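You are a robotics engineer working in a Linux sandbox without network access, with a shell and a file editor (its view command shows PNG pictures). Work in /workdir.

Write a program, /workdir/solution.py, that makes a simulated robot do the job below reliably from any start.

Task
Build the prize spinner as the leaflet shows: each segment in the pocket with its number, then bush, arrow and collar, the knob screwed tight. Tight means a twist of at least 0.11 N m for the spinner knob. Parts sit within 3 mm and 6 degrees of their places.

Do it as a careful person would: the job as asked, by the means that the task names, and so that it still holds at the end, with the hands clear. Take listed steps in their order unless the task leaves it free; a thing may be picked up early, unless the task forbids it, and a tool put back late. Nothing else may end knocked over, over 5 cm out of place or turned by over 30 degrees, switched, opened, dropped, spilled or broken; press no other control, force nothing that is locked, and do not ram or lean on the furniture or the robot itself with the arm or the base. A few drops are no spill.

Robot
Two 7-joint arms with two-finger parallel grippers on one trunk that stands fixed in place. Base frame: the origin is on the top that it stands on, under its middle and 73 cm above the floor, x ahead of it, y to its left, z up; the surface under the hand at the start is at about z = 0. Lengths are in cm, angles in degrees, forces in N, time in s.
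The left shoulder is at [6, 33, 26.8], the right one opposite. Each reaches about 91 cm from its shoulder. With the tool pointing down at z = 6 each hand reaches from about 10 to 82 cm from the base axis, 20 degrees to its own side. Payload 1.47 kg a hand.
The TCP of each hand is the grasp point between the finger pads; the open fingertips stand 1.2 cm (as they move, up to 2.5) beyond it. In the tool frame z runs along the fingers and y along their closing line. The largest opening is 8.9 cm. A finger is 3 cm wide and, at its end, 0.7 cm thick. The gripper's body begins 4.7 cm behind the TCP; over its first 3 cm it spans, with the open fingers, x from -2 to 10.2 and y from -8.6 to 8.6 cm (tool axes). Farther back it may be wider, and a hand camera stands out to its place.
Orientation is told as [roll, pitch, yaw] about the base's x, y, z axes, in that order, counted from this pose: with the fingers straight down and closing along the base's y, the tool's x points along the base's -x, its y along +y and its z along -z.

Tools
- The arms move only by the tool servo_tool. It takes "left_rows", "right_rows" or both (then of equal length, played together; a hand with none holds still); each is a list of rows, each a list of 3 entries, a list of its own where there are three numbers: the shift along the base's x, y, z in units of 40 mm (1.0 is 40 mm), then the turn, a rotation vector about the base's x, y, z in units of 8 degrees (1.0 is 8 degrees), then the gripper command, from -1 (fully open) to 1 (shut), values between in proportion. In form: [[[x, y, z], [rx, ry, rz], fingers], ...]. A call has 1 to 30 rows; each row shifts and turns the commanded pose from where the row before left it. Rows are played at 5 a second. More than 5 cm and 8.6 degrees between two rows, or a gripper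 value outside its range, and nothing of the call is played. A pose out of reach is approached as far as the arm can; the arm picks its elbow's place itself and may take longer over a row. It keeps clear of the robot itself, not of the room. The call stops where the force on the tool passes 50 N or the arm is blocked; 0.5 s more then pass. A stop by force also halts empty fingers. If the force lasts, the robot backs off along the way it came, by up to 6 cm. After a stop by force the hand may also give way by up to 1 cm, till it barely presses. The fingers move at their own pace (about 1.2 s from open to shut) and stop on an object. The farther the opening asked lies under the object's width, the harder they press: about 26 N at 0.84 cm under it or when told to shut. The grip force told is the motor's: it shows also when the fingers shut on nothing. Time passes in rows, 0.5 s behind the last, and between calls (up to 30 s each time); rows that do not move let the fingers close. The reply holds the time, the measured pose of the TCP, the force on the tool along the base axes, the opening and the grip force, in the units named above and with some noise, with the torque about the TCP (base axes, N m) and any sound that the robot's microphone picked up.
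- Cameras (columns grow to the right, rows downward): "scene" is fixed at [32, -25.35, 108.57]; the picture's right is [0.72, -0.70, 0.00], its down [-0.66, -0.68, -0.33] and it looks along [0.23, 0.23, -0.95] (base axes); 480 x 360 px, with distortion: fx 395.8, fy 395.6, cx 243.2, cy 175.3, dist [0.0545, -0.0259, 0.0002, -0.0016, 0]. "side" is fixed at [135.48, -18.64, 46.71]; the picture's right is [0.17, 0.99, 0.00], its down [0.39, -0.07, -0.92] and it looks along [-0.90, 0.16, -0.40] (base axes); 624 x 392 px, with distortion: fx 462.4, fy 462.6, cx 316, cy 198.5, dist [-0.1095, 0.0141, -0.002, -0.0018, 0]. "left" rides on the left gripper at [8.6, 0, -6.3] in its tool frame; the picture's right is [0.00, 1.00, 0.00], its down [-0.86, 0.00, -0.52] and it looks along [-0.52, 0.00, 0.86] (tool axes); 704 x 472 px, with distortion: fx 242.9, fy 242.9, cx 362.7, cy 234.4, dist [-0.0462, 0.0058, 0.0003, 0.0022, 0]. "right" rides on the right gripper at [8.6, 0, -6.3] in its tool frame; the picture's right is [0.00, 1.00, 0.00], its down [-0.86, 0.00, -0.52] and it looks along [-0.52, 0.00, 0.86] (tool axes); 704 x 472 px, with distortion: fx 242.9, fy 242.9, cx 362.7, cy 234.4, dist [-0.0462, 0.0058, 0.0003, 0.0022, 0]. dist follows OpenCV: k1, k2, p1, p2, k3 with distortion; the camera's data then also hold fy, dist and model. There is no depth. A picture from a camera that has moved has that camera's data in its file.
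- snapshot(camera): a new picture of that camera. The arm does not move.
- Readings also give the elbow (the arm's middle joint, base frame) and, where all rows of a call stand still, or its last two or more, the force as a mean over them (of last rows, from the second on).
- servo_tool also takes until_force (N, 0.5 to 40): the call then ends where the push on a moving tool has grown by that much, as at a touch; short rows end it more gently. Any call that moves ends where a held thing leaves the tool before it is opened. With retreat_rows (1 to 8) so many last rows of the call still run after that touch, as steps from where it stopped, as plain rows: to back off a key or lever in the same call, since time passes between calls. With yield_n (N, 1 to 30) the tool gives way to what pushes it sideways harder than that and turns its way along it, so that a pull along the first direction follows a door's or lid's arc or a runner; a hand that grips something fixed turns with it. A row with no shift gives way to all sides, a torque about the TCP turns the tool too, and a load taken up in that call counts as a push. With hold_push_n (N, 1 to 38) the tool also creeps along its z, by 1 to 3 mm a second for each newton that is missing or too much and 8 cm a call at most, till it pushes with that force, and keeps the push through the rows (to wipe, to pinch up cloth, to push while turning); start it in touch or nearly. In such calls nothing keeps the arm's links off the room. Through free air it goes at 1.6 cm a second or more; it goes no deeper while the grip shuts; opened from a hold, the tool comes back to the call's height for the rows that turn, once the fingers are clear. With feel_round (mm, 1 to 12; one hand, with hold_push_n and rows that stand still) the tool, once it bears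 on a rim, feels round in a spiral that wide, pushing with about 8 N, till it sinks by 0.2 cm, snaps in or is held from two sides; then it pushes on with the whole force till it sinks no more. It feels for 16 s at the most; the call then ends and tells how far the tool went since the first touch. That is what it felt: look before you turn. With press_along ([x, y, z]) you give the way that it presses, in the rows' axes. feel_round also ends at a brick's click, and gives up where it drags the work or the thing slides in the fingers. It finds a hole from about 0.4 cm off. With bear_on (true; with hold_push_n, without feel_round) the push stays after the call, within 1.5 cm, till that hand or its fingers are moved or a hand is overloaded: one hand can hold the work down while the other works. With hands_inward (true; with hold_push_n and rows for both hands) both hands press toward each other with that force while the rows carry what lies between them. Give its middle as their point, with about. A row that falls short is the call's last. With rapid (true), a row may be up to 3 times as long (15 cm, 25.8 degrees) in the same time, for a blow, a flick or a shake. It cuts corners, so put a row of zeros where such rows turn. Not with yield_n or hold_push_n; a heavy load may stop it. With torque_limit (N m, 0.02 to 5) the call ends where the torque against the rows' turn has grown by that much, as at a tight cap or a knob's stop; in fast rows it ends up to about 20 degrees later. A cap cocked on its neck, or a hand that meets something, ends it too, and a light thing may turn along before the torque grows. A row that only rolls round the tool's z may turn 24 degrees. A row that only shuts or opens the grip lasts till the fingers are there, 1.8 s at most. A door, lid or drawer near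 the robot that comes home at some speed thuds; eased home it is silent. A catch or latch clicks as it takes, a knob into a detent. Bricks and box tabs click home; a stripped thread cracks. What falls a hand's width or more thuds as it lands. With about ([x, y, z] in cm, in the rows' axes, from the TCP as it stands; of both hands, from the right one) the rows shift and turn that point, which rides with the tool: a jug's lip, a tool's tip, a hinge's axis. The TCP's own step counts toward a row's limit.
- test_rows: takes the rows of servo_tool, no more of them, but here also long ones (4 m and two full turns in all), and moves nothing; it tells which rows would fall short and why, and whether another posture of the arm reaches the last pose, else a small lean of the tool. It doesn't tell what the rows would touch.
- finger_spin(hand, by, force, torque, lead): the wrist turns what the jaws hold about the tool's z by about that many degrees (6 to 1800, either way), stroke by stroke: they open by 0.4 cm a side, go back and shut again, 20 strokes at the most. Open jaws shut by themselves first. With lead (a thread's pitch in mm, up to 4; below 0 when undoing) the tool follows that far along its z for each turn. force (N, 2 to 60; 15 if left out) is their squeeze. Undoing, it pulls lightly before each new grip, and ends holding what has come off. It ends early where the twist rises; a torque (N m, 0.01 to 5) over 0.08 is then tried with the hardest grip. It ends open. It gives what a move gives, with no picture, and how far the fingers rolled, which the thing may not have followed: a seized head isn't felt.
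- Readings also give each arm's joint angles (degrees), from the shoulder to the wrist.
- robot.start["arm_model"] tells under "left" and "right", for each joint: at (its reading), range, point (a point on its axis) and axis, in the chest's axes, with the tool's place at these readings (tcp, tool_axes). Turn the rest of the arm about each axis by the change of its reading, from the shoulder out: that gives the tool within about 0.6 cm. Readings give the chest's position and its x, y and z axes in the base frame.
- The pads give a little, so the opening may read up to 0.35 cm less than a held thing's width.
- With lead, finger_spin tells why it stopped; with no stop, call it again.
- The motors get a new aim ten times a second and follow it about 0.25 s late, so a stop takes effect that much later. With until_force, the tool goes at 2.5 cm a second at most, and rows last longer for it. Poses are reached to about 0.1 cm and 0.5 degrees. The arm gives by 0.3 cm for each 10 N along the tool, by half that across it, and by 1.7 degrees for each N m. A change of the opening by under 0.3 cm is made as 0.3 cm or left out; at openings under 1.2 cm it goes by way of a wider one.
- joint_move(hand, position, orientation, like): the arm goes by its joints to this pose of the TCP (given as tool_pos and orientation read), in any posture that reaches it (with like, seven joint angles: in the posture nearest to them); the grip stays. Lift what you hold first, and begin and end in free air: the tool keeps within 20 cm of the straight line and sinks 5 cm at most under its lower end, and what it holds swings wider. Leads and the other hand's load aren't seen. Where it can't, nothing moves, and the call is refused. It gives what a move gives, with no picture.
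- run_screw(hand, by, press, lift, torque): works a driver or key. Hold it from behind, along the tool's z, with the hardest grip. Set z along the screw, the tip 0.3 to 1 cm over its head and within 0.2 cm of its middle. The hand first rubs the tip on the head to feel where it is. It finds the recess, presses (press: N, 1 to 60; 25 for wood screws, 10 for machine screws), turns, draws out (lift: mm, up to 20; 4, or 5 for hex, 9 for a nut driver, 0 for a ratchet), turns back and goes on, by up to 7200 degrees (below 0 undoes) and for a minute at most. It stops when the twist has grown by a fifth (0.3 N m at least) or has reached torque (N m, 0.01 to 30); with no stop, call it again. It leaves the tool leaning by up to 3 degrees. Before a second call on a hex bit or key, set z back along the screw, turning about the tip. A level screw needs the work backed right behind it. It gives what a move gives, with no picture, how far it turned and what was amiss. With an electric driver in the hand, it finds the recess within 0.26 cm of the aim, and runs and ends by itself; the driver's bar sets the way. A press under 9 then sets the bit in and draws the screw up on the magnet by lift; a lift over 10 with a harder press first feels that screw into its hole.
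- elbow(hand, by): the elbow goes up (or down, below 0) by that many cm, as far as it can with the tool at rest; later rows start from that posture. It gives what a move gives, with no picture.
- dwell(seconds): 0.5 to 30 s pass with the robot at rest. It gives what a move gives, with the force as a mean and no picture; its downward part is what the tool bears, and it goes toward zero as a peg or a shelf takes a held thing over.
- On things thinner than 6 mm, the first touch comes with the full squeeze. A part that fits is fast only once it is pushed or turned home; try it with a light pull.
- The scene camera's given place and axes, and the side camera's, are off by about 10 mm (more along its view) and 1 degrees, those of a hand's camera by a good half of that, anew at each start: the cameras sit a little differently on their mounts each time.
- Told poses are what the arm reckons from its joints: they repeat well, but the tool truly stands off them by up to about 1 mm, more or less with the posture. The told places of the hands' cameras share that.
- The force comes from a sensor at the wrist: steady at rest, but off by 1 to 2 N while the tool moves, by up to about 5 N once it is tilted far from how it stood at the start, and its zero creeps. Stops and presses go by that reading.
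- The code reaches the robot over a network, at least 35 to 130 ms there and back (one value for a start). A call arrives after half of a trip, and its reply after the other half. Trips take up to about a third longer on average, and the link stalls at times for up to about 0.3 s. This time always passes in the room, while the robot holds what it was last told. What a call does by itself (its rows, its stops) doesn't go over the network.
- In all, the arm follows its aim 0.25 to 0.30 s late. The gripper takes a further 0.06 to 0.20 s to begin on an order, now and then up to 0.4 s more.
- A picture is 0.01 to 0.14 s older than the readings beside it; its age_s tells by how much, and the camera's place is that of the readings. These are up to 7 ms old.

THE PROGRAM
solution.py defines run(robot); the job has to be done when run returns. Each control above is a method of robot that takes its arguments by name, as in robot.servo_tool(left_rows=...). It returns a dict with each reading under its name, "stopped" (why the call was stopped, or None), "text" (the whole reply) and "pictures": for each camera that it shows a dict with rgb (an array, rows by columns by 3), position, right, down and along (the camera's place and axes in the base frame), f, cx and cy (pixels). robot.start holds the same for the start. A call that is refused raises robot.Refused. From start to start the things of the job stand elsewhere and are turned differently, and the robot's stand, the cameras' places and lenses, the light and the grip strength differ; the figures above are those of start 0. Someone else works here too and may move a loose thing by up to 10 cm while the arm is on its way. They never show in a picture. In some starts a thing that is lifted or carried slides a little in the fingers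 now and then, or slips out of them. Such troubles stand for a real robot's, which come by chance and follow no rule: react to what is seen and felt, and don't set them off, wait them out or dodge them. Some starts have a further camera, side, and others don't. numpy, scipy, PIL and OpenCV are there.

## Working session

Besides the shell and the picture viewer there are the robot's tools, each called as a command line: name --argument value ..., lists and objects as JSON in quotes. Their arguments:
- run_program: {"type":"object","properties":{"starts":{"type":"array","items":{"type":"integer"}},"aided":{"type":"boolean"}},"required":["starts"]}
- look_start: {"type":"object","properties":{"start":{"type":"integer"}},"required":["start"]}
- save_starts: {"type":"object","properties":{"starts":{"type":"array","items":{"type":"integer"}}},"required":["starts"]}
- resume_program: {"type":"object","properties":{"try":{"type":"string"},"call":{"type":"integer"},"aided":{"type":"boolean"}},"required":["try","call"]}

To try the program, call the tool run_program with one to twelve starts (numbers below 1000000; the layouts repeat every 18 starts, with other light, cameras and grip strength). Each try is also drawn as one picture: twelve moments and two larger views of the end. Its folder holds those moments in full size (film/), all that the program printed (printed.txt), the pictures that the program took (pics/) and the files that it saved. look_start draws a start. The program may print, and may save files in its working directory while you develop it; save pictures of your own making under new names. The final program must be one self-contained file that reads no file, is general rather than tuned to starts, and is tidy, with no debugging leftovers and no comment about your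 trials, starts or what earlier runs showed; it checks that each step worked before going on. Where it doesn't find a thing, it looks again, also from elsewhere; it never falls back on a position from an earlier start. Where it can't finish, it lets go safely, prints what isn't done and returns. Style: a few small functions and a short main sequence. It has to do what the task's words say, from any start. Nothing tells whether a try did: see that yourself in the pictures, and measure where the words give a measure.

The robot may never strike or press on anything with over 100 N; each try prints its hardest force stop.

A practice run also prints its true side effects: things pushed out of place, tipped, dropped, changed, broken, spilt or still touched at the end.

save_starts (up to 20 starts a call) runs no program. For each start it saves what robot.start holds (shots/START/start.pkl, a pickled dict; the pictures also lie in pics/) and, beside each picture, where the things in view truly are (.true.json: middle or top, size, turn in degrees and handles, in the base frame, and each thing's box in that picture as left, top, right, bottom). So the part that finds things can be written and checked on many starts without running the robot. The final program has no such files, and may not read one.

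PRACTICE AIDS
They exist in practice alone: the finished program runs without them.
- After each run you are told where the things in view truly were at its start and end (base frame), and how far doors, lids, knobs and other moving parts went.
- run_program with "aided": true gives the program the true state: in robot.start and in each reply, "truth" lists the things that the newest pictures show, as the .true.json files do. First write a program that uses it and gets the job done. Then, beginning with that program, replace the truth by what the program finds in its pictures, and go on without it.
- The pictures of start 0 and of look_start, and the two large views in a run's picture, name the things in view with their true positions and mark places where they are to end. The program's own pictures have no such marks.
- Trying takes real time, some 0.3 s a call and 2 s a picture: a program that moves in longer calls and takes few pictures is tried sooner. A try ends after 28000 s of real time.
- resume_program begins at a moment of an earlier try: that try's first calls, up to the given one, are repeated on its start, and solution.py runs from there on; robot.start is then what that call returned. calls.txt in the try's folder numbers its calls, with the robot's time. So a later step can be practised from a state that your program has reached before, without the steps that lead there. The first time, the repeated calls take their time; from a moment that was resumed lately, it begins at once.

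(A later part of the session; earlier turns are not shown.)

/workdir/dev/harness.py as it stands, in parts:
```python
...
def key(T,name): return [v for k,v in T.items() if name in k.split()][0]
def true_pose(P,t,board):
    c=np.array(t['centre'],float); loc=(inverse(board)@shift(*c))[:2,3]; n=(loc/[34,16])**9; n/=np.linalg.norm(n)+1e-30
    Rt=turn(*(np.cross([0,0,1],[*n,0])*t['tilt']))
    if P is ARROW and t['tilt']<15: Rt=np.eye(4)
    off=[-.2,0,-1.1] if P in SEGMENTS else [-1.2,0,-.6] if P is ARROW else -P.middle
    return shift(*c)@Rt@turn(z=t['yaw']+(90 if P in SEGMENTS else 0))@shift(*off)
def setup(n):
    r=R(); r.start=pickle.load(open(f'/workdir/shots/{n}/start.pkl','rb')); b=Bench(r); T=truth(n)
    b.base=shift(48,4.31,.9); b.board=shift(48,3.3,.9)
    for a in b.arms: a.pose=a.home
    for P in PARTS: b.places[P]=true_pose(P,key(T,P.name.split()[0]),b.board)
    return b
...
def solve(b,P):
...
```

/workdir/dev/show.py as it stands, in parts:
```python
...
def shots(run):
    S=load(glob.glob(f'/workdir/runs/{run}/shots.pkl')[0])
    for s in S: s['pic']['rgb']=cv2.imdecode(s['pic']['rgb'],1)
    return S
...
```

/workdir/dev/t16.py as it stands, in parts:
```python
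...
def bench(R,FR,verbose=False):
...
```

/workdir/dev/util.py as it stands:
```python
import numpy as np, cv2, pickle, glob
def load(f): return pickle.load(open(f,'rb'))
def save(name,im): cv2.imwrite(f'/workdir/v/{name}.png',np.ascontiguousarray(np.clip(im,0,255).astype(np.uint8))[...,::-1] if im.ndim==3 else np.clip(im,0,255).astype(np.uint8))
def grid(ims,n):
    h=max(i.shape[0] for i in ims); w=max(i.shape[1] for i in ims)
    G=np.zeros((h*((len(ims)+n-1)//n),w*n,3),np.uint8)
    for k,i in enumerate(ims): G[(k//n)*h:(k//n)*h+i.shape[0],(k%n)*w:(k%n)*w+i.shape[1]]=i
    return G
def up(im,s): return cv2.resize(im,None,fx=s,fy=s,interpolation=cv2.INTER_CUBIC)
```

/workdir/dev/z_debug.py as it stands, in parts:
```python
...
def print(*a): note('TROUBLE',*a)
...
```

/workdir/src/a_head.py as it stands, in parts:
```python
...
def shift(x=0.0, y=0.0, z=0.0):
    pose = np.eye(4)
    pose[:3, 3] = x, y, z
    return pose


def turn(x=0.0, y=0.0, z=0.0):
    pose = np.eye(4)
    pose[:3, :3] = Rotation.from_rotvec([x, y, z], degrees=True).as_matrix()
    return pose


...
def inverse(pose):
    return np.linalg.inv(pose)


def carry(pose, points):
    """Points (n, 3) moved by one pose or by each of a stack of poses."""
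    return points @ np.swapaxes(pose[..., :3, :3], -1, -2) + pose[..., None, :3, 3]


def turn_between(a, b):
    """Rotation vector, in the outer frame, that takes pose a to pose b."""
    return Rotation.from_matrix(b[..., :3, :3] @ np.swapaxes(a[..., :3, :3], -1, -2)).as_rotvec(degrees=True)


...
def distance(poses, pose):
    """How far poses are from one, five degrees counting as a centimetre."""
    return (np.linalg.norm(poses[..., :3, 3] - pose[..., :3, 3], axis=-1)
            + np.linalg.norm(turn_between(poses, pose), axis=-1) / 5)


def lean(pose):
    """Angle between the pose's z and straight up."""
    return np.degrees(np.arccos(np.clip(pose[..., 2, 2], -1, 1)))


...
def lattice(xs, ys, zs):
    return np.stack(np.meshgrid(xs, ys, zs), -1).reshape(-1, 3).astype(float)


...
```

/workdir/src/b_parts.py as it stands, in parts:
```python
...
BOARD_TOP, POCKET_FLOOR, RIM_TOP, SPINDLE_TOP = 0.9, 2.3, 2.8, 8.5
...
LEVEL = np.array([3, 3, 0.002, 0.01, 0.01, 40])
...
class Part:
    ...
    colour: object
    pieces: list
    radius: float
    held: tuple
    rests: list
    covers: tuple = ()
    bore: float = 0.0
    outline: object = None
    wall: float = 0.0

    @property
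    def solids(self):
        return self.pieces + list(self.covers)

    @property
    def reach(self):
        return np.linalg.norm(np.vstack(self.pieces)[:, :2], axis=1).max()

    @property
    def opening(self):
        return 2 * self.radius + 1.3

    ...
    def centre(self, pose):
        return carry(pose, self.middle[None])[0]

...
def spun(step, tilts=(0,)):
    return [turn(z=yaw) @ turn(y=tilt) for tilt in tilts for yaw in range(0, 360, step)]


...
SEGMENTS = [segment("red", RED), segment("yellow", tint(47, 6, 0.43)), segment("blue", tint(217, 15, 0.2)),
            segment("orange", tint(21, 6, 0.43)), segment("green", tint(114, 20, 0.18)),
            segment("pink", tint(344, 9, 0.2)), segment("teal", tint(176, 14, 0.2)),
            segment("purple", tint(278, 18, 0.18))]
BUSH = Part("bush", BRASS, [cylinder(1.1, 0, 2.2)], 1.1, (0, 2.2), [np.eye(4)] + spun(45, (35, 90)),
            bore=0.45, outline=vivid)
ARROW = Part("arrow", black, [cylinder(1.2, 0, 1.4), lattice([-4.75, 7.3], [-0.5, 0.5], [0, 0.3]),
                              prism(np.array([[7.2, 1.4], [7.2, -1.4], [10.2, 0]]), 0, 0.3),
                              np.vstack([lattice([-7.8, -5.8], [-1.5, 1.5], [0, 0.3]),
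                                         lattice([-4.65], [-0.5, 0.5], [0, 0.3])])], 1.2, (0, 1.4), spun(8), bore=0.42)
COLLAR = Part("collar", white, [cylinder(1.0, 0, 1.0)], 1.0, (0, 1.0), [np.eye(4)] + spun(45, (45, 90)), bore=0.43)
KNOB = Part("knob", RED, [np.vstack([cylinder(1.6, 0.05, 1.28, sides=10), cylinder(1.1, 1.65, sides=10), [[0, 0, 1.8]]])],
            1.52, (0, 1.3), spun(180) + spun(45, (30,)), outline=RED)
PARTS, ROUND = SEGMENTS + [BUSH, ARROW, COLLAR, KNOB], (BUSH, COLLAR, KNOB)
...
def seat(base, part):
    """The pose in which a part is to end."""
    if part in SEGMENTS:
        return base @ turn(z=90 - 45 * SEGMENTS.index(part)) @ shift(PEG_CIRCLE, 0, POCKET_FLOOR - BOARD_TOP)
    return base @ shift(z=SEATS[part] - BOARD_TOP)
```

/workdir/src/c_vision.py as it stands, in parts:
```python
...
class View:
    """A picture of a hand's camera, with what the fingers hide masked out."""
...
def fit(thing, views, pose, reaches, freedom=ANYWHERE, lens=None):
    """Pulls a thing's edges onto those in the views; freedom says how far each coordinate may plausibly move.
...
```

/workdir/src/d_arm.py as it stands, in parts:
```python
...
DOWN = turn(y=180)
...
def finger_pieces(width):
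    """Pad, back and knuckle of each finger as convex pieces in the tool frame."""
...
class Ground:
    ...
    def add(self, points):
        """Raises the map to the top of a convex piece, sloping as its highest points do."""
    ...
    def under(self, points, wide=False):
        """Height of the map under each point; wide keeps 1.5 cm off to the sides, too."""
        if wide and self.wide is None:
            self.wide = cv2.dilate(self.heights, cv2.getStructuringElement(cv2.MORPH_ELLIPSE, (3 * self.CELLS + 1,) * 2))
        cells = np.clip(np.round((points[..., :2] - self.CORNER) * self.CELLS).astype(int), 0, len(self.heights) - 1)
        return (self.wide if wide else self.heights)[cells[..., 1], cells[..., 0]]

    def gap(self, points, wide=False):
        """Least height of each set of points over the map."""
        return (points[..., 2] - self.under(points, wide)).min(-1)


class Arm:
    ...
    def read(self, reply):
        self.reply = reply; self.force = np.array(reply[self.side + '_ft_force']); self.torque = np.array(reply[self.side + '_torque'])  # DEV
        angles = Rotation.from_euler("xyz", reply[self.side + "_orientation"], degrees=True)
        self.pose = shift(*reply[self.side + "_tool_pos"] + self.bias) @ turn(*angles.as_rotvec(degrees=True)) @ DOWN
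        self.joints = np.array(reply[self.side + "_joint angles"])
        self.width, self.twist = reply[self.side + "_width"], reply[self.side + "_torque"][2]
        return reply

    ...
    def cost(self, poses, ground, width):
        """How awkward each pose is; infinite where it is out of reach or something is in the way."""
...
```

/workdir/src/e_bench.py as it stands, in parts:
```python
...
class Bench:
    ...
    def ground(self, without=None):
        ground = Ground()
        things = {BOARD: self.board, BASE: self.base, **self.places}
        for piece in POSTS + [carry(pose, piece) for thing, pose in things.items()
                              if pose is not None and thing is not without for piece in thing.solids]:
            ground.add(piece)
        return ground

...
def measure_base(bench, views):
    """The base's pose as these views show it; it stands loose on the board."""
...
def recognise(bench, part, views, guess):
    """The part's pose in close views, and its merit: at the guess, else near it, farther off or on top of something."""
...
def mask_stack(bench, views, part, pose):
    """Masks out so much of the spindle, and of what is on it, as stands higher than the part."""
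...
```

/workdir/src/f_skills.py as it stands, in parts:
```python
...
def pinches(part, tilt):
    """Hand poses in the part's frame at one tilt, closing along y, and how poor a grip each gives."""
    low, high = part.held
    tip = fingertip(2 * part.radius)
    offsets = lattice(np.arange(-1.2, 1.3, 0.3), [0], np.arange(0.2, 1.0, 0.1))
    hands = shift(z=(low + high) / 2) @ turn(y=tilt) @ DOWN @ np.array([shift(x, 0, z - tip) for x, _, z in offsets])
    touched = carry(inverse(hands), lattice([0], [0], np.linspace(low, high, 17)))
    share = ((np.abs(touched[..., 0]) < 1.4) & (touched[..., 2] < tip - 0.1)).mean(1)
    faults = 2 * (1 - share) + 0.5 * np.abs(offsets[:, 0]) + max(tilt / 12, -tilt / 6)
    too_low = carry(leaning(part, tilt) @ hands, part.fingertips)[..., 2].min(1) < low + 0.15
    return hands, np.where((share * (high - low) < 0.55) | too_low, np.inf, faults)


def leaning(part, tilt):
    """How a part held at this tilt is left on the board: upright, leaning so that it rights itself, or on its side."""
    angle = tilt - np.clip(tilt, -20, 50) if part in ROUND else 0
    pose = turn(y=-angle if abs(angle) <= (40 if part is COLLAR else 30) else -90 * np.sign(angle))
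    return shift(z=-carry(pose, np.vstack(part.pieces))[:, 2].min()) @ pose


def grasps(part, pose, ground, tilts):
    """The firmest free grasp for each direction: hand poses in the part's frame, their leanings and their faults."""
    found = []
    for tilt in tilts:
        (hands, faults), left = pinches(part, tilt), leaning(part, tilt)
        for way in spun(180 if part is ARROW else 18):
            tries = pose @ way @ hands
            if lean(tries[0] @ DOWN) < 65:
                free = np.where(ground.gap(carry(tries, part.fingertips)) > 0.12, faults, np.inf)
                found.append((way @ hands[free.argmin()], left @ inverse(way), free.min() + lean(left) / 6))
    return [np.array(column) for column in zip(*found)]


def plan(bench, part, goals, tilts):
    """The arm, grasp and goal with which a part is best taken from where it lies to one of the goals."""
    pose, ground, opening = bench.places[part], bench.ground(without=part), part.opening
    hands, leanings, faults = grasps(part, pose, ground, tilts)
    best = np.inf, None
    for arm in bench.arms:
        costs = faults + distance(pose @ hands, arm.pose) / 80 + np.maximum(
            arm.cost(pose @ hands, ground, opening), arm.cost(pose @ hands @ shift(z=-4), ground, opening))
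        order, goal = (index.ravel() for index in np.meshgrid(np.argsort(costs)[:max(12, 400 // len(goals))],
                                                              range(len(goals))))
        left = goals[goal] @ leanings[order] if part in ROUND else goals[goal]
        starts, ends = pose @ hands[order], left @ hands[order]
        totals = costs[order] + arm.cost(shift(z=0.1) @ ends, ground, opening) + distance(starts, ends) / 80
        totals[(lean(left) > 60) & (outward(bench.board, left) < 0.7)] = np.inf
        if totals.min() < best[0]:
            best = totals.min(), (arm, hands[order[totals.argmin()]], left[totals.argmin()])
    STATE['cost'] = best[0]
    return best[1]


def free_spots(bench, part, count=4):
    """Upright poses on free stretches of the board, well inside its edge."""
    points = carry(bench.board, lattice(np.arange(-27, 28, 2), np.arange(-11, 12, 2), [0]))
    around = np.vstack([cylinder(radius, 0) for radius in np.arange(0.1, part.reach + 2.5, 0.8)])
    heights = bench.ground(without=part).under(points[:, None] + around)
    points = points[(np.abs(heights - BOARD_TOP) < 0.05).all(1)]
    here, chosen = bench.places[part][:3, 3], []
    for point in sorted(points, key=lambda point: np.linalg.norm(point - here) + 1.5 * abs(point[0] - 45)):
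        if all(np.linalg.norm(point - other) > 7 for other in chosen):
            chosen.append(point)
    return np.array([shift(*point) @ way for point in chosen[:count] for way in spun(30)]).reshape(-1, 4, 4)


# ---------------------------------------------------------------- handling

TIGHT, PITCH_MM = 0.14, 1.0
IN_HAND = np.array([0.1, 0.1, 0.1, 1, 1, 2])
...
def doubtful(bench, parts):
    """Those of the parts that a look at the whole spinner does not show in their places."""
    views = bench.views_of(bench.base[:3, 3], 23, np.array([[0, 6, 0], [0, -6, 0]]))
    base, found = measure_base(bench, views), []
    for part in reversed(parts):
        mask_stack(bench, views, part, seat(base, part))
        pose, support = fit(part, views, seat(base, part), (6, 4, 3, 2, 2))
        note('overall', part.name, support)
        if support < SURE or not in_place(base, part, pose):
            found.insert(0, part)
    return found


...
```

```bash
cd /workdir && sed -n 1,40p dev/t23.py; cat dev/show.py
```

```text
exec(open('/workdir/dev/harness.py').read().split("if __name__")[0])
import re
def vw(s): return View(s['pic'],s['lens'],s['gains'],s['width'])
for f in sorted(glob.glob('/workdir/runs/019*/log.txt')+glob.glob('/workdir/runs/021*/log.txt')):
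    run=f.split('/')[3]; S=load(f.replace('log.txt','shots.pkl')); out=[]
    for l in open(f):
        m=re.search(r'p(\d+)\] seated (bush|arrow|collar)',l)
        if not m: continue
        n=int(m[1]); sh=S[n-3:n]
        if any(s['pic']['rgb'].ndim==3 for s in sh): continue
        for s in sh: s['pic']['rgb']=cv2.imdecode(s['pic']['rgb'],1)
        T=sh[-1]['truth']; b=setup(0); bt=T['prize spinner base']; b.base=shift(bt['centre'][0]-.05,bt['centre'][1]+.5,.9)
        for Q in PARTS: b.places[Q]=true_pose(Q,key(T,Q.name.split()[0]),b.board)
        P0=[p for p in PARTS if p.name==m[2]][0]
        if key(T,'knob')['centre'][2]>5: continue
        for P in P0,PARTS[PARTS.index(P0)+1]:
            V=[vw(s) for s in sh]; g=seat(b.base,P); mask_stack(b,V,P,g); p,w=recognise(b,P,V,g)
            out.append(f"{P.name}{'' if P is P0 else '(absent)'}:{w:.2f}"+('' if on_spindle(b,p) else f'@{P.centre(p)}'))
    print(run,*out)
exec(open('/workdir/dev/L.py').read().split('CAL=load')[0])
def shots(run):
    S=load(glob.glob(f'/workdir/runs/{run}/shots.pkl')[0])
    for s in S: s['pic']['rgb']=cv2.imdecode(s['pic']['rgb'],1)
    return S
def vw(s): return View(s['pic'],s['lens'],s['gains'],s['width'])
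def key(T,name): return [v for k,v in T.items() if name in k.split()][0]
if __name__=='__main__' and len(sys.argv)>2:
    S=shots(sys.argv[1]); ims=[]
    for k in sys.argv[2:]:
        im=S[int(k)]['pic']['rgb'].copy(); cv2.putText(im,k,(4,20),0,.7,(255,0,0),2); ims.append(im)
    save('a',grid(ims,2))
```

```bash
cd /workdir && cat > dev/H.py <<'P'
exec(open('/workdir/dev/harness.py').read().split("if __name__")[0])
import re
np.set_printoptions(precision=2)
_C={}
def views_at(run,n,count):
    if run not in _C: _C.clear(); _C[run]=load(f'/workdir/runs/{run}/shots.pkl')
    sh=_C[run][n-count:n]
    return [View(dict(s['pic'],rgb=cv2.imdecode(s['pic']['rgb'],1)),s['lens'],s['gains'],s['width']) for s in sh], sh[-1]['truth']
def bench_at(T):
    b=setup(0); bt=T['prize spinner base']; b.base=shift(bt['centre'][0],bt['centre'][1]+.5,.9)
    for Q in PARTS: b.places[Q]=true_pose(Q,key(T,Q.name.split()[0]),b.board)
    return b
P
cat > dev/t26.py <<'P'
exec(open('/workdir/dev/H.py').read())
V,T=views_at('024_start84',102,3); b=bench_at(T); print(key(T,'arrow'))
pose,w=recognise(b,ARROW,V,b.places[ARROW]); print(pose,w); b.places[ARROW]=pose
G=b.ground(without=ARROW); hands,_,faults=grasps(ARROW,pose,G,range(-20,41,10)); print(faults)
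for arm in b.arms:
    print(arm.side,arm.cost(pose@hands,G,ARROW.opening),arm.cost(pose@hands@shift(z=-4),G,ARROW.opening),arm.cost(shift(z=.1)@seat(b.base,ARROW)@hands,G,ARROW.opening),sep='\n')
print(G.gap(carry(pose@hands,np.vstack(finger_pieces(ARROW.opening)))))
pickle.dump(pose,open('/tmp/arrow.pkl','wb'))
cv2.imwrite('v/a.png',np.hstack([v.rgb[...,::-1] for v in V[:2]]))
P
python3 dev/t26.py
```

```text
{'name': 'spinner arrow', 'centre': [75.7, -13.3, 1.4], 'size': [18.0, 3.0, 1.4], 'yaw': 1.0, 'tilt': 27, 'foot_top_z': [0.0, 2.8]}
[[  1.    -0.02  -0.    74.46]
 [  0.02   0.89  -0.45 -13.03]
 [  0.01   0.45   0.89   0.69]
 [  0.     0.     0.     1.  ]] 0.9111997085279461
[inf inf inf inf inf inf inf inf inf inf inf inf inf inf]
right
[ inf  inf  inf  inf  inf 1.17  inf  inf  inf  inf  inf  inf  inf  inf]
[2.67  inf  inf  inf  inf 0.92  inf 0.97  inf 1.46  inf 2.72  inf 4.43]
[1.9  1.18 1.73 1.18 1.92 1.33 2.15 1.51 2.38 1.81 2.33 1.83  inf 1.91]
left
[inf inf inf inf inf inf inf inf inf inf inf inf inf inf]
[inf inf inf inf inf inf inf inf inf inf inf inf inf inf]
[2.23 1.11 1.89 1.18 2.22 1.36 2.67 1.63 3.19 2.16 3.45 2.27 3.66 2.13]
[-0.02 -0.02  0.02  0.02  0.06  0.04 -0.33 -0.37 -0.73 -0.78 -1.11 -1.15 -1.44 -1.48][ WARN:0@0.836] global loadsave.cpp:1063 imwrite_ Unsupported depth image for selected encoder is fallbacked to CV_8U.
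```

View /workdir/v/a.png

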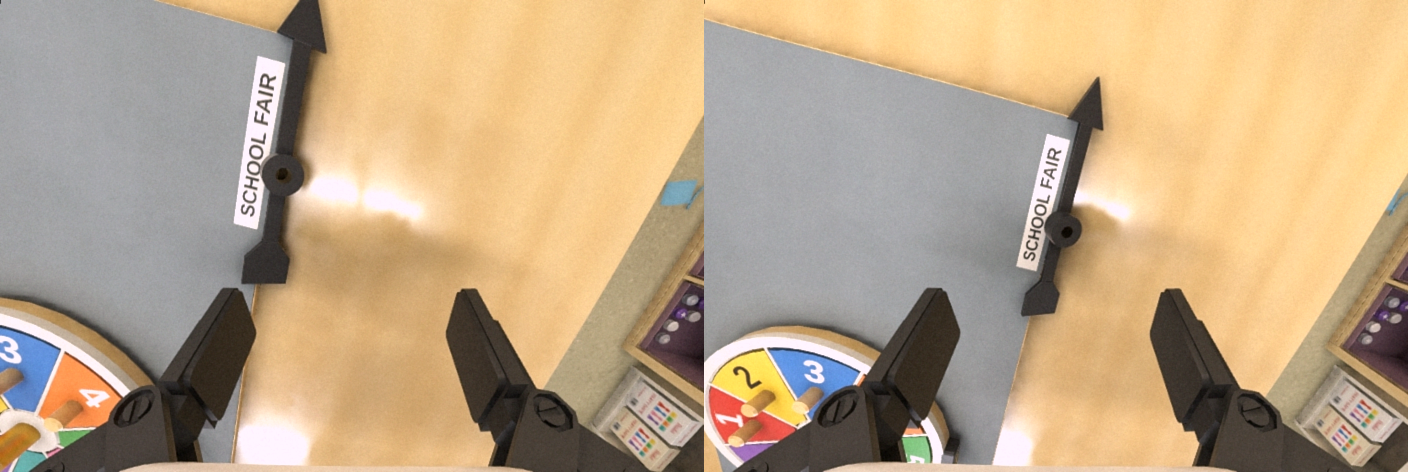

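```bash
cd /workdir && python3 - <<'P'
p='src/f_skills.py'; s=open(p).read()
s=s.replace("np.arange(0.2, 1.0, 0.1))","np.arange(0, 1.0, 0.1))")
old=s[s.index("            tries = pose @ way @ hands\n"):s.index("    return [np.array(column) for column in zip(*found)]")]
new='''            tries = pose @ way @ hands
            if lean(tries[0] @ DOWN) < 65:
                free = np.where(ground.gap(carry(tries, part.fingertips)) > 0.12, faults, np.inf)
                found.append((way @ hands[free.argmin()], left @ inverse(way), free.min() + lean(left) / 6))
'''
assert old==new
s=s.replace("    return [np.array(column) for column in zip(*found)]","    return found")
old='''    hands, leanings, faults = grasps(part, pose, ground, tilts)
    best = np.inf, None
'''
new='''    found, best = grasps(part, pose, ground, tilts), (np.inf, None)
    if not found or not len(goals):
        return None
    hands, leanings, faults = (np.array(column) for column in zip(*found))
'''
assert old in s; s=s.replace(old,new)
old=s[s.index("def free_spots"):s.index("# ---------------------------------------------------------------- handling")]
new='''def free_spots(bench, part, count=4):
    """Upright poses on free stretches of the board, well inside its edge."""
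    points = carry(bench.board, lattice(np.arange(-27, 28, 2), np.arange(-11, 12, 2), [0]))
    poses = np.array([shift(*point) for point in points])[:, None] @ np.array(spun(30))
    grid = lattice(np.arange(-13, 13, 0.7), np.arange(-13, 13, 0.7), [0])
    around = grid[np.linalg.norm((grid[:, None] - np.vstack(part.pieces))[..., :2], axis=2).min(1) < 2.3]
    free = (np.abs(bench.ground(without=part).under(carry(poses, around)) - BOARD_TOP) < 0.05).all(-1)
    costs = np.linalg.norm(points - bench.places[part][:3, 3], axis=1) + 1.5 * np.abs(points[:, 0] - 45) - 4 * free.sum(1)
    chosen = []
    for index in np.argsort(costs):
        if free[index].any() and len(chosen) < count and (np.linalg.norm(points[chosen] - points[index], axis=1) > 7).all():
            chosen.append(index)
    return poses[chosen][free[chosen]]


'''
s=s.replace(old,new)
open(p,'w').write(s)
P
cat >> dev/t26.py <<'P'
P
cat > dev/t26.py <<'P'
exec(open('/workdir/dev/H.py').read())
V,T=views_at('024_start84',102,3); b=bench_at(T)
pose=pickle.load(open('/tmp/arrow.pkl','rb'))
for roll in 0,3,6,9:
  for dz in 0,-.08:
    b.places[ARROW]=shift(z=dz+roll*.02)@pose@turn(x=roll); print(roll,dz,solve(b,ARROW))
b.places[ARROW]=pose; print(len(free_spots(b,ARROW)))
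e=np.zeros((0,4,4)); arm=b.arms[0]; print(arm.cost(e,b.ground(),2)+distance(e,arm.pose))
import scipy; print(scipy.__version__)
P
python3 dev/t26.py; (for k in "0 1 2 3 4 5 6 7 8" "9 10 11 12 13 14 15 16 17"; do OMP_NUM_THREADS=1 python3 dev/harness.py $k & done; wait) 2>&1 | sort -n | sed 's/ [a-z]*:[lr]-\?[0-9]*\/[0-9] / /g; s/ [a-z]*:[lr]-\?[0-9]*\/[0-9] / /g'
```

```text
0 0 r0/5
0 -0.08 FAIL
3 0 FAIL
3 -0.08 FAIL
6 0 FAIL
6 -0.08 FAIL
9 0 FAIL
9 -0.08 FAIL
19
[]
1.16.1
0 ora:l0/6 pur:l30/8 bus:r120(w30 l90)/34>r70(w-20 l20)/17>r0/5 3s
1 ora:l0/6 tea:r40/15 pur:l30/10 bus:l80(w-10 l30)/21>r0/5 col:r0/11 kno:r50(w16 l0)/15>r0/4 3s
2 ora:r0/7 tea:r40/15 col:r0/4 kno:r-10(w-10 l0)/7>r0/4 3s
3 ora:r-30(w-10 l0)/14>r0/5 tea:l30/11 col:r-20(w-20 l0)/9>r0/4 3s
4 ora:l-10/7 tea:l-20/10 col:l0/14 kno:r-30(w-4 l10)/14>r0/4 3s
5 blu:l20/10 ora:r-20/15 pur:l50(w35 l0)/10>l0/5 kno:r20(w1 l0)/8>r0/4 3s
6 ora:l0/7 tea:l-20/10 col:r0/4 kno:r-20(w-20 l0)/9>r0/5 3s
7 ora:l0/6 tea:l-20/11 bus:r-40(w50 l20)/18>r0/5 kno:l0/13 3s
8 ora:l-20/13 tea:l-20/10 pur:l40/10 kno:r-10(w-10 l0)/7>r0/4 3s
9 ora:r0/7 pur:l20/7 bus:l70(w-20 l20)/21>l0/5 3s
10 ora:l0/6 tea:l-20/11 col:r-10(w-10 l0)/8>r0/4 kno:r20(w2 l0)/8>r0/4 4s
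11 ora:l0/6 pur:r40/13 col:r60(w11 l10)/14>r0/4 3s
12 ora:l0/6 tea:l40/14 col:r0/4 2s
13 ora:l0/8 tea:l-40(w-28 l0)/14>l0/5 bus:r-40(w50 l20)/17>r0/5 col:r-20(w-20 l0)/9>r0/4 4s
14 blu:l30(w19 l0)/8>l0/4 tea:l-20/10 pur:l40/11 kno:l0/7 3s
15 ora:r-10/8 tea:r30/13 col:r90(w0 l40)/21>r0/4 3s
16 ora:l0/6 tea:l40/12 col:r0/4 kno:r-30(w-5 l10)/14>r0/4 3s
17 ora:l0/7 pur:l20/7 bus:r30(w10 l0)/9>r0/5 kno:r-10(w-10 l0)/7>r0/4 3s
```

```bash
cd /workdir && cat > dev/t26.py <<'P'
exec(open('/workdir/dev/H.py').read())
V,T=views_at('024_start84',102,3); b=bench_at(T)
pose=pickle.load(open('/tmp/arrow.pkl','rb')); b.places[ARROW]=pose; G=b.ground(without=ARROW)
hands,faults=pinches(ARROW,0)
for way in spun(180):
    g=G.gap(carry(pose@way@hands,ARROW.fingertips)); k=np.abs(hands[:,0,3])<.01
    print(g[k],faults[k],hands[k][:,2,3])
P
python3 dev/t26.py
```

```text
[ 0.16  0.07 -0.02 -0.11 -0.19 -0.28 -0.37 -0.46 -0.55 -0.64] [1.18 1.06 0.82 0.71 0.59 0.47  inf  inf  inf  inf] [3.2 3.1 3.  2.9 2.8 2.7 2.6 2.5 2.4 2.3]
[ 0.16  0.07 -0.02 -0.11 -0.19 -0.28 -0.37 -0.46 -0.55 -0.64] [1.18 1.06 0.82 0.71 0.59 0.47  inf  inf  inf  inf] [3.2 3.1 3.  2.9 2.8 2.7 2.6 2.5 2.4 2.3]
```

```bash
cd /workdir && python3 - <<'P'
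p='src/f_skills.py'; s=open(p).read()
s=s.replace("np.arange(0, 1.0, 0.1))","np.arange(-0.2, 1.0, 0.1))")
old=s[s.index("    faults = 2 * (1 - share)"):s.index("def leaning")]
new='''    depth = share * (high - low)
    faults = 2 * (1 - share) + 6 * (depth < 0.55) + 0.5 * np.abs(offsets[:, 0]) + max(tilt / 12, -tilt / 6)
    too_low = carry(leaning(part, tilt) @ hands, part.fingertips)[..., 2].min(1) < low + 0.15
    return hands, np.where((depth < 0.38) | too_low, np.inf, faults)


'''
s=s.replace(old,new)
open(p,'w').write(s)
p='src/b_parts.py'; s=open(p).read()
s=s.replace("    wall: float = 0.0\n","    wall: float = 0.0\n    play: float = 1.3\n")
s=s.replace("return 2 * self.radius + 1.3","return 2 * self.radius + self.play")
s=s.replace("1.2, (0, 1.4), spun(8), bore=0.42)","1.2, (0, 1.4), spun(8),\n             bore=0.42, play=0.8)")
open(p,'w').write(s)
P
cat > dev/t26.py <<'P'
exec(open('/workdir/dev/H.py').read())
V,T=views_at('024_start84',102,3); b=bench_at(T)
pose=pickle.load(open('/tmp/arrow.pkl','rb'))
for roll in 0,3,6,9:
  for dz in 0,-.08,-.16:
    b.places[ARROW]=shift(z=dz+roll*.02)@pose@turn(x=roll); print(roll,dz,solve(b,ARROW),end='; ')
P
python3 dev/t26.py; (for k in "0 1 2 3 4 5 6 7 8" "9 10 11 12 13 14 15 16 17"; do OMP_NUM_THREADS=1 python3 dev/harness.py $k & done; wait) 2>&1 | sort -n | sed 's/ [a-z]*:[lr]-\?[0-9]*\/[0-9] / /g; s/ [a-z]*:[lr]-\?[0-9]*\/[0-9] / /g'
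```

```text
0 0 r0/5; 0 -0.08 r0/5; 0 -0.16 r0/6; 3 0 r0/5; 3 -0.08 r0/5; 3 -0.16 r0/11; 6 0 r0/5; 6 -0.08 r0/11; 6 -0.16 r0/11; 9 0 r0/11; 9 -0.08 r0/11; 9 -0.16 FAIL; 0 ora:l0/6 pur:l30/8 bus:r120(w30 l90)/34>r70(w-20 l20)/17>r0/5 3s
1 ora:l0/6 tea:r40/15 pur:l30/10 bus:l80(w-10 l30)/21>r0/5 col:r0/11 kno:r50(w16 l0)/15>r0/4 3s
2 ora:r0/7 tea:r40/15 col:r0/4 kno:r-10(w-10 l0)/7>r0/4 3s
3 ora:r-30(w-10 l0)/14>r0/5 tea:l30/11 col:r-20(w-20 l0)/9>r0/4 3s
4 ora:l-10/7 tea:l-20/10 col:l0/14 kno:r-30(w-4 l10)/14>r0/4 3s
5 blu:l20/10 ora:r-20/15 pur:l50(w35 l0)/10>l0/5 kno:r20(w1 l0)/8>r0/4 3s
6 ora:l0/7 tea:l-20/10 col:r0/4 kno:r-20(w-20 l0)/9>r0/5 3s
7 ora:l0/6 tea:l-20/11 bus:r-40(w50 l20)/18>r0/5 kno:l0/13 3s
8 ora:l-20/13 tea:l-20/10 pur:l40/10 kno:r-10(w-10 l0)/7>r0/4 3s
9 ora:r0/7 pur:l20/7 bus:l60(w-30 l10)/19>r0/5 3s
10 ora:l0/6 tea:l-20/11 col:r-10(w-10 l0)/8>r0/4 kno:r20(w2 l0)/8>r0/4 4s
11 ora:l0/6 pur:r40/13 col:r60(w11 l10)/14>r0/4 3s
12 ora:l0/6 tea:l40/14 col:r0/4 2s
13 ora:l0/8 tea:l-40(w-28 l0)/14>l0/5 bus:r-40(w50 l20)/17>r0/5 col:r-20(w-20 l0)/9>r0/4 4s
14 blu:l30(w19 l0)/8>l0/4 tea:l-20/10 pur:l40/11 kno:l0/7 3s
15 ora:r-10/8 tea:r30/13 col:r90(w0 l40)/21>r0/4 3s
16 ora:l0/6 tea:l40/12 col:r0/4 kno:r-30(w-5 l10)/14>r0/4 3s
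17 ora:l0/7 pur:l20/7 bus:r30(w10 l0)/9>r0/5 kno:r-10(w-10 l0)/7>r0/4 3s
```

```bash
cd /workdir && cat > dev/t27.py <<'P'
exec(open('/workdir/dev/H.py').read())
rows=[]
for f in sorted(sum((glob.glob(f'/workdir/runs/{r}*/log.txt') for r in sys.argv[1:]),[])):
    run=f.split('/')[3]; prev=''; seen=set()
    for l in open(f):
        m=re.search(r'p(\d+)\] seated (\w+) segment',l)
        if m and (m[1],m[2]) not in seen:
            seen.add((m[1],m[2]))
            V,T=views_at(run,int(m[1]),2); b=bench_at(T); P=[p for p in SEGMENTS if p.name.startswith(m[2])][0]
            for Q in BUSH,ARROW,COLLAR,KNOB:
                if key(T,Q.name)['centre'][2]>3.5: b.places[Q]=seat(b.base,Q)
            try: base=measure_base(b,V)
            except Trouble: print('nobase',run,l[:40]); continue
            t=seat(base,P); mask_stack(b,V,P,t)
            p,s=fit(P,V,t,(6,4,3,2,2)); q,s2=fit(P,V,t,(6,4,3,2,2),LEVEL)
            d=lambda p:(np.linalg.norm(P.centre(p)-P.centre(t)),np.linalg.norm(turn_between(p,t)))
            rows.append((run,m[1],m[2],'overall' in prev,key(T,m[2])['tilt'],s,*d(p),s2,*d(q)))
        prev=l
pickle.dump(rows,open(f'/tmp/seated{sys.argv[1]}.pkl','wb'))
A=np.array([r[4:] for r in rows],float); print(len(A)); print('tilt s d ang s2 d2 ang2'); print(np.percentile(A,[0,1,5,50,95,99,100],axis=0)); print(np.percentile(A[:,1]-A[:,4],[50,95,99,100]))
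for r in rows:
    if r[5]-r[8]>.07 or r[6]>.25 or r[7]>4 or r[9]>.18: print(r[:5],np.array(r[5:]))
P
(OMP_NUM_THREADS=1 python3 dev/t27.py 024 > /tmp/o1 2>&1 & OMP_NUM_THREADS=1 python3 dev/t27.py 021 >/tmp/o2 2>&1; wait); head -30 /tmp/o1 /tmp/o2
```

```text
==> /tmp/o1 <==
151
tilt s d ang s2 d2 ang2
[[0.   0.73 0.01 0.16 0.6  0.01 0.01]
 [0.   0.73 0.03 0.19 0.64 0.01 0.01]
 [0.   0.78 0.04 0.33 0.71 0.02 0.01]
 [0.   0.87 0.1  1.46 0.82 0.06 0.14]
 [0.   0.94 0.37 5.87 0.9  0.14 0.59]
 [0.   0.96 0.43 6.52 0.93 0.16 0.93]
 [0.   0.97 0.43 6.7  0.95 0.17 1.22]]
[0.05 0.14 0.18 0.19]
('024_start75', '23', 'red', False, 0) [0.81 0.08 0.34 0.72 0.01 0.19]
('024_start75', '54', 'orange', False, 0) [0.83 0.2  2.04 0.69 0.07 0.26]
('024_start75', '95', 'purple', False, 0) [0.93 0.1  0.71 0.74 0.04 0.61]
('024_start75', '97', 'green', True, 0) [0.91 0.21 2.63 0.72 0.03 0.87]
('024_start75', '97', 'blue', True, 0) [0.91 0.1  2.13 0.81 0.09 0.26]
('024_start75', '158', 'purple', True, 0) [0.89 0.15 3.52 0.78 0.09 0.37]
('024_start75', '158', 'green', True, 0) [0.88 0.12 1.9  0.8  0.1  0.09]
('024_start75', '158', 'red', True, 0) [0.89 0.13 0.35 0.78 0.02 0.12]
('024_start80', '42', 'blue', False, 0) [0.93 0.08 2.06 0.79 0.03 0.35]
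('024_start80', '52', 'orange', False, 0) [0.78 0.1  2.25 0.71 0.06 0.05]
('024_start80', '62', 'green', False, 0) [0.8  0.13 0.16 0.72 0.1  0.39]
('024_start80', '72', 'pink', False, 0) [0.86 0.06 0.69 0.77 0.02 0.05]
('024_start80', '92', 'purple', False, 0) [0.92 0.1  0.85 0.81 0.03 0.1 ]
('024_start80', '94', 'green', True, 0) [0.94 0.12 2.28 0.84 0.11 0.17]
('024_start80', '94', 'orange', True, 0) [0.87 0.06 1.06 0.79 0.03 0.04]
('024_start80', '94', 'yellow', True, 0) [0.97 0.08 1.25 0.88 0.04 0.03]
('024_start80', '150', 'orange', True, 0) [0.86 0.26 5.1  0.85 0.1  0.03]
('024_start80', '150', 'red', True, 0) [0.91 0.12 1.64 0.83 0.06 0.05]
('024_start83', '43', 'blue', False, 0) [0.91 0.05 1.58 0.83 0.01 0.16]
('024_start83', '63', 'green', False, 0) [0.82 0.14 0.93 0.72 0.1  0.24]

==> /tmp/o2 <==
91
tilt s d ang s2 d2 ang2
[[0.   0.7  0.02 0.19 0.66 0.01 0.01]
 [0.   0.75 0.02 0.21 0.68 0.01 0.01]
 [0.   0.79 0.04 0.28 0.71 0.02 0.01]
 [0.   0.89 0.09 1.49 0.84 0.05 0.11]
 [0.   0.95 0.2  3.33 0.91 0.11 0.49]
 [3.   0.95 0.25 4.05 0.93 0.12 0.69]
 [3.   0.96 0.27 4.76 0.94 0.14 0.77]]
[0.06 0.12 0.17 0.18]
('021_start56', '43', 'blue', False, 0) [0.93 0.05 2.   0.86 0.03 0.03]
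('021_start56', '51', 'orange', False, 0) [0.8  0.09 0.54 0.7  0.03 0.04]
('021_start56', '60', 'green', False, 0) [0.78 0.04 1.94 0.71 0.03 0.07]
('021_start56', '80', 'teal', False, 3) [0.93 0.11 2.   0.84 0.08 0.11]
('021_start56', '91', 'teal', True, 3) [0.91 0.11 1.97 0.8  0.07 0.44]
('021_start56', '91', 'green', True, 0) [0.93 0.04 1.85 0.85 0.05 0.1 ]
('021_start56', '91', 'blue', True, 0) [0.88 0.15 3.36 0.81 0.04 0.2 ]
('021_start56', '91', 'yellow', True, 0) [0.94 0.11 1.38 0.84 0.07 0.02]
('021_start56', '153', 'orange', True, 0) [0.87 0.25 4.76 0.86 0.08 0.07]
('021_start56', '153', 'blue', True, 0) [0.84 0.04 2.9  0.74 0.02 0.77]
('021_start56', '153', 'yellow', True, 0) [0.94 0.1  2.62 0.87 0.07 0.31]
('021_start56', '153', 'red', True, 0) [0.84 0.16 0.63 0.75 0.05 0.19]
('021_start56', '155', 'orange', False, 0) [0.75 0.06 1.41 0.66 0.04 0.13]
('021_start59', '42', 'blue', False, 0) [0.92 0.08 2.13 0.8  0.01 0.55]
('021_start59', '52', 'orange', False, 0) [0.77 0.17 3.08 0.68 0.12 0.13]
('021_start59', '93', 'orange', True, 0) [0.94 0.1  0.63 0.86 0.08 0.15]
('021_start59', '93', 'blue', True, 0) [0.91 0.12 3.45 0.78 0.03 0.55]
('021_start60', '23', 'red', False, 0) [0.81 0.07 0.3  0.71 0.01 0.04]
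('021_start60', '41', 'blue', False, 0) [0.91 0.08 0.87 0.83 0.07 0.06]
('021_start60', '57', 'green', False, 0) [0.9  0.08 1.7  0.81 0.05 0.02]
```

```bash
cd /workdir && python3 - <<'P'
import glob,re,numpy as np,ast
G=[];T=[]
for f in sorted(glob.glob('runs/019*/log.txt')+glob.glob('runs/021*/log.txt')+glob.glob('runs/024*/log.txt')):
    L=open(f).read().split('\n'); part=None; last=None
    for i,l in enumerate(L):
        m=re.search(r'plan (\w+) (segment )?(\w+) (True|False) tilt (\d+)',l)
        if m: part=m
        if ' lower ' in l and ' lower ' in L[i-1] and part[4]=='True':
            g=float(l.split()[4]); 
            if part[2]: G.append(g)
            if (part[2] and abs(g)>.12): print(f.split('/')[1],part[1],part[5],L[i-1][L[i-1].find('lower'):],'|',l[l.find('lower'):])
    e=L[-2]; e=ast.literal_eval(e[e.find('end ')+4:])
    print('   ',f.split('/')[1],[(x[0],x[1][2],x[3]) for x in e if x[3]])
print(np.percentile(G,[0,5,25,50,75,90,95,100]))
P
grep -A22 "plan teal" runs/021_start56/log.txt | cut -c1-170
```

```text
019_start37 blue 10 lower 0.08 [ 0.  -0.1  0.2] [ 0.02 -0.02  0.  ] False | lower -0.15 [-0.3  0.4  2. ] [-0.05 -0.04 -0.01] False
019_start37 purple 30 lower 0.34 [-0.5  0.2  0.4] [ 0.04  0.01 -0.02] True | lower 0.29 [-0.5 -0.2  0.3] [ 0.08  0.02 -0.01] True
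019_start37 purple 30 lower 0.39 [-0.5  0.2  0.6] [ 0.04 -0.03  0.01] True | lower 0.35 [-0.5  0.2  0.3] [0.05 0.01 0.  ] True
    019_start37 []
    019_start49 []
021_start56 blue 10 lower 0.0 [ 0.  -0.1  0.5] [-0.06 -0.01  0.  ] False | lower -0.15 [-0.5 -0.1  2.8] [-0.05 -0.07  0.  ] False
    021_start56 []
021_start59 pink 0 lower -0.0 [-0.1  0.1  0.5] [-0.01  0.01  0.02] False | lower -0.15 [-0.2  0.1  2.4] [-0.02  0.03  0.01] False
021_start59 teal 10 lower -0.06 [ 0.   0.5 -0.1] [-0.07 -0.01  0.02] False | lower -0.13 [-1.1  0.1  2.5] [ 0.02 -0.04  0.01] False
    021_start59 [('knob', 1.5, 24)]
021_start60 teal 30 lower 0.05 [-3.5  0.8  2.1] [-0.05 -0.22 -0.03] False | lower -0.17 [-1.6  0.1  0.8] [-0.08 -0.18 -0.02] True
    021_start60 []
021_start61 purple 30 lower 0.2 [-0.2  0.6  0.2] [ 0.09 -0.05 -0.01] True | lower -0.13 [-1.   0.5  3.1] [ 0.11 -0.06  0.  ] False
    021_start61 []
024_start75 teal 30 lower 0.32 [-0.7  0.6 -0.2] [-0.09  0.03  0.02] True | lower 0.25 [-0.6  0.8 -1. ] [-0.02  0.04 -0.03] True
    024_start75 []
024_start80 orange 20 lower -0.06 [ 0.4 -0.1  0. ] [-0.05  0.06  0.02] False | lower -0.16 [0.3 0.2 1.5] [0.   0.11 0.01] False
024_start80 purple 40 lower 0.33 [-0.4  0.8  0.3] [-0.03  0.02 -0.02] True | lower 0.31 [-0.2  0.6  0.2] [-0.04  0.04 -0.03] True
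024_start80 purple 40 lower 0.19 [-0.5  0.5  0.4] [ 0.02  0.06 -0.01] True | lower 0.16 [-0.3  0.1  0.1] [0.01 0.03 0.  ] True
    024_start80 []
    024_start83 []
024_start84 blue 10 lower 0.04 [0.6 1.1 0. ] [ 0.01 -0.01 -0.02] False | lower -0.16 [0.2 0.8 1.1] [-0.03 -0.02 -0.02] False
024_start84 teal 40 lower -0.03 [-0.8  0.8 -0.3] [ 0.02 -0.04  0.06] False | lower -0.16 [-0.9  0.1  2.4] [0.06 0.   0.06] False
    024_start84 [('arrow', 1.4, 27)]
024_start89 red 0 lower 0.33 [-0.5  0.2  0. ] [ 0.01 -0.03  0.02] True | lower 0.31 [-0.6  0.  -0.2] [ 0.04 -0.02  0.03] True
    024_start89 []
024_start90 blue 10 lower 0.07 [-0.1 -0.1 -0.1] [ 0.04 -0.01  0.  ] False | lower -0.23 [-0.3 -0.1  1.5] [-0.01 -0.04 -0.02] False
024_start90 pink 0 lower 0.06 [ 0.   0.1 -0.1] [ 0.    0.   -0.01] False | lower -0.13 [-0.4  0.5  2.7] [-0.03 -0.02  0.  ] False
    024_start90 []
[-0.23 -0.15 -0.1  -0.07 -0.04  0.01  0.16  0.35]
[348s #255 p73] plan teal segment right True tilt 40 [0.71 0.23 3.68] [41.57  4.28  2.3 ] 0.0
[354s #259 p74] pre 0.87 [ 0.03 -0.05 -0.01]
[358s #263 p75] picked 1.37 0.89 [-1.83 -0.03  3.25] [-1.8 -0.   3.3] [0.13 0.2  0.07] TRUE ([-1.3, 0.0, 2.3], 0)
[360s #265 p75] SPLIT [  67.6   15.1    2.4  126.7   69.2   34.2 -114.8] [ 47.33   8.9    0.   135.59 -91.38  18.38 114.71]
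[367s #269 p76] align 0.88 0.88 hold change [-0.05  0.04  0.08] [ 0.56  0.22 -0.55] TRUE ([-1.1, -0.0, 2.4], 0)
[367s #269 p76]    base 0.96 [47.92  4.28  0.9 ] [-0.06  0.06  0.25]
[367s #269 p76]    miss [-0.28 -0.05] [-0.55  0.21 -0.3 ]
[369s #271 p77] align 0.92 0.92 hold change [ 0.   -0.01  0.01] [-0.16 -0.04  0.21] TRUE ([-1.2, -0.1, 2.4], 0)
[369s #271 p77]    base 0.96 [47.93  4.3   0.89] [-0.07  0.06  0.27]
[369s #271 p77]    miss [-0.05  0.03] [-0.27 -0.16 -0.  ]
[371s #272 p77] lower 0.29 [-0.6  0.4  0.1] [-0.06  0.03 -0.03] True
[373s #273 p77] lower 0.11 [-0.3  0.3  1.2] [-0.06  0.08 -0.04] True
[385s #282 p80] recognise teal segment 0.93 [41.46  4.28  2.39] 1.92
[385s #282 p80]    base 0.92 [47.93  4.32  0.88] [-0.01  0.07  0.19]
[385s #282 p80] seated teal segment [-0.07  0.02  0.1 ] [ 0.36 -1.96  0.22]
[393s #288 p82] recognise purple segment 0.93 [80.21  1.23  0.82] 0.87
[393s #288 p82] plan purple segment left True tilt 30 [0.09 0.27 3.69] [43.29  8.93  2.3 ] 0.0
[403s #294 p83] pre 0.89 [ 0.15 -0.06 -0.01]
[407s #298 p84] picked 1.37 0.87 [-1.61  0.    3.34] [-1.6  -0.    3.34] [-0.56 -0.49 -0.29] TRUE ([-1.2, -0.2, 2.3], 0)
[414s #302 p85] align 0.92 0.92 hold change [-0.04 -0.02  0.06] [-0.15  0.16  0.27] TRUE ([-1.1, -0.3, 2.3], 1)
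[414s #302 p85]    base 0.92 [48.11  4.28  0.92] [ 0.03 -0.06  0.06]
[414s #302 p85]    miss [ 0.15 -0.06] [ 0.01 -0.03  0.15]
[415s #304 p86] align 0.96 0.96 hold change [-0.    0.    0.02] [ 0.25 -0.02 -0.03] TRUE ([-1.1, -0.3, 2.3], 1)
```

```bash
cd /workdir && python3 - <<'P'
import pickle,numpy as np
np.set_printoptions(precision=2,suppress=True)
for k in '021','024':
    for r in pickle.load(open(f'/tmp/seated{k}.pkl','rb')):
        if r[6]>.21 or r[7]>3.5 or r[4]: print(r[:5],np.array(r[5:]))
P
sed -n 1,40p dev/x2.py; grep -n "" runs/024_start89/calls.txt | sed -n '1,3p;70,92p' | cut -c1-110; grep -A14 "plan red" runs/024_start89/log.txt | cut -c1-120
```

```text
('021_start56', '80', 'teal', False, 3) [0.93 0.11 2.   0.84 0.08 0.11]
('021_start56', '91', 'purple', True, 0) [0.87 0.18 3.97 0.9  0.03 0.01]
('021_start56', '91', 'teal', True, 3) [0.91 0.11 1.97 0.8  0.07 0.44]
('021_start56', '153', 'orange', True, 0) [0.87 0.25 4.76 0.86 0.08 0.07]
('021_start60', '89', 'purple', True, 0) [0.86 0.22 3.31 0.8  0.06 0.02]
('021_start60', '151', 'blue', True, 0) [0.86 0.1  3.78 0.76 0.05 0.6 ]
('021_start61', '95', 'purple', True, 0) [0.89 0.25 2.81 0.82 0.08 0.25]
('021_start61', '95', 'blue', True, 0) [0.91 0.23 2.67 0.78 0.06 0.07]
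('021_start61', '166', 'purple', True, 0) [0.94 0.27 3.14 0.86 0.1  0.14]
('024_start75', '158', 'purple', True, 0) [0.89 0.15 3.52 0.78 0.09 0.37]
('024_start75', '158', 'orange', True, 0) [0.89 0.21 3.9  0.88 0.07 0.01]
('024_start80', '94', 'purple', True, 0) [0.85 0.2  3.85 0.8  0.04 0.18]
('024_start80', '150', 'orange', True, 0) [0.86 0.26 5.1  0.85 0.1  0.03]
('024_start89', '55', 'orange', False, 0) [0.73 0.14 4.28 0.65 0.06 0.71]
('024_start89', '102', 'purple', True, 0) [0.87 0.22 2.74 0.79 0.02 0.45]
('024_start89', '102', 'green', True, 0) [0.91 0.23 2.28 0.82 0.09 0.11]
('024_start89', '168', 'blue', True, 0) [0.88 0.2  3.65 0.87 0.1  0.35]
('024_start90', '88', 'purple', True, 0) [0.86 0.17 4.18 0.88 0.06 0.06]
('024_start90', '156', 'purple', True, 0) [0.9  0.21 4.74 0.79 0.08 0.89]
('024_start90', '156', 'teal', True, 0) [0.91 0.34 0.88 0.85 0.12 0.48]
('024_start90', '158', 'teal', False, 0) [0.85 0.38 6.16 0.76 0.14 0.36]
('024_start90', '161', 'teal', False, 0) [0.88 0.42 6.44 0.85 0.14 0.15]
('024_start90', '164', 'teal', False, 0) [0.87 0.38 5.84 0.8  0.14 0.39]
('024_start90', '167', 'teal', False, 0) [0.87 0.39 5.91 0.82 0.14 0.4 ]
('024_start90', '170', 'teal', False, 0) [0.83 0.36 5.78 0.76 0.14 0.55]
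('024_start90', '173', 'teal', False, 0) [0.85 0.42 6.5  0.81 0.14 0.12]
('024_start90', '176', 'teal', False, 0) [0.83 0.37 5.89 0.74 0.15 0.57]
('024_start90', '179', 'teal', False, 0) [0.86 0.36 5.64 0.78 0.14 0.47]
('024_start90', '182', 'teal', False, 0) [0.83 0.42 6.48 0.78 0.14 0.24]
('024_start90', '185', 'teal', False, 0) [0.84 0.43 6.55 0.83 0.14 0.11]
('024_start90', '188', 'teal', False, 0) [0.86 0.36 5.61 0.8  0.14 0.5 ]
('024_start90', '191', 'teal', False, 0) [0.82 0.43 6.7  0.78 0.14 0.08]

def run(robot):
    arm = Arm(robot, "right"); arm.opening = 0
    def state(tag):
        arm.look()
        note(tag, round(heading(arm.pose),1), arm.pose[:3,3], 'F', arm.force, arm.width, brief('orange spinner segment'), brief('prize spinner base'), brief('blue spinner segment'))
    state('start')
    st = arm.step([0, 0, 0], rest=2, hold_push_n=5, feel_round=2, press_along=[0, 0, -1]); note(st, arm.reply['text'][-400:-250]); state('felt')
    arm.grip(2.8); arm.step([0,0,3], rest=2); state('released')
1:1 2.9 s joint_move
2:2 4.0 s servo_tool
3:3 6.9 s joint_move
70:70 106.3 s snapshot
71:71 107.4 s servo_tool
72:72 109.0 s joint_move
73:73 110.3 s servo_tool
74:74 110.3 s snapshot
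75:75 113.1 s servo_tool
76:76 114.7 s servo_tool
77:77 114.8 s snapshot
78:78 116.0 s servo_tool
79:79 116.0 s snapshot
80:80 117.9 s servo_tool
81:81 119.3 s servo_tool
82:82 119.4 s snapshot
83:83 121.0 s servo_tool
84:84 122.5 s servo_tool
85:85 124.1 s servo_tool
86:86 125.6 s joint_move
87:87 126.8 s servo_tool
88:88 126.8 s snapshot
89:89 128.9 s servo_tool
90:90 129.0 s snapshot
91:91 131.5 s joint_move
92:92 133.6 s servo_tool
[96s #62 p17] plan red segment left True tilt 0 [-0.   -0.    3.33] [48.07 10.97  2.3 ] 0.0
[102s #66 p18] pre 0.97 [-0.02  0.01  0.01]
[106s #70 p19] picked 1.41 0.99 [-0.07  0.    3.31] [-0.    0.    3.33] [-0.5  -0.03 -0.41] TRUE ([-0.1, -0.0, 2.2], 0)
[110s #74 p20] align 0.96 0.96 hold change [ 0.01 -0.01  0.02] [ 0.07 -0.13 -0.1 ] TRUE ([-0.2, -0.0, 2.1], 1)
[110s #74 p20]    base 0.86 [48.06  4.41  0.87] [ 0.19 -0.12 -0.  ]
[110s #74 p20]    miss [-0.05 -0.02] [-0.12  0.36 -0.22]
[113s #75 p20] lower 0.33 [-0.5  0.2  0. ] [ 0.01 -0.03  0.02] True
[115s #76 p20] lower 0.31 [-0.6  0.  -0.2] [ 0.04 -0.02  0.03] True
[116s #79 p22] align 0.97 0.97 hold change [ 0.01 -0.01  0.01] [0.19 0.76 0.5 ] TRUE ([-0.1, 0.0, 2.2], 1)
[116s #79 p22]    base 0.85 [48.09  4.43  0.92] [-0.02  0.03  0.04]
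[116s #79 p22]    miss [-0.02  0.03] [0.4  0.43 0.77]
[118s #80 p22] lower -0.05 [-0.7  0.7  0.4] [ 0.05 -0.02  0.05] False
[119s #81 p22] lower -0.08 [-1.2  1.7  4.1] [0.06 0.04 0.06] False
[129s #90 p25] recognise red segment 0.87 [48.04 10.96  2.35] 1.28
[129s #90 p25]    base 0.88 [48.07  4.44  0.92] [-0.1  -0.07  0.04]
```

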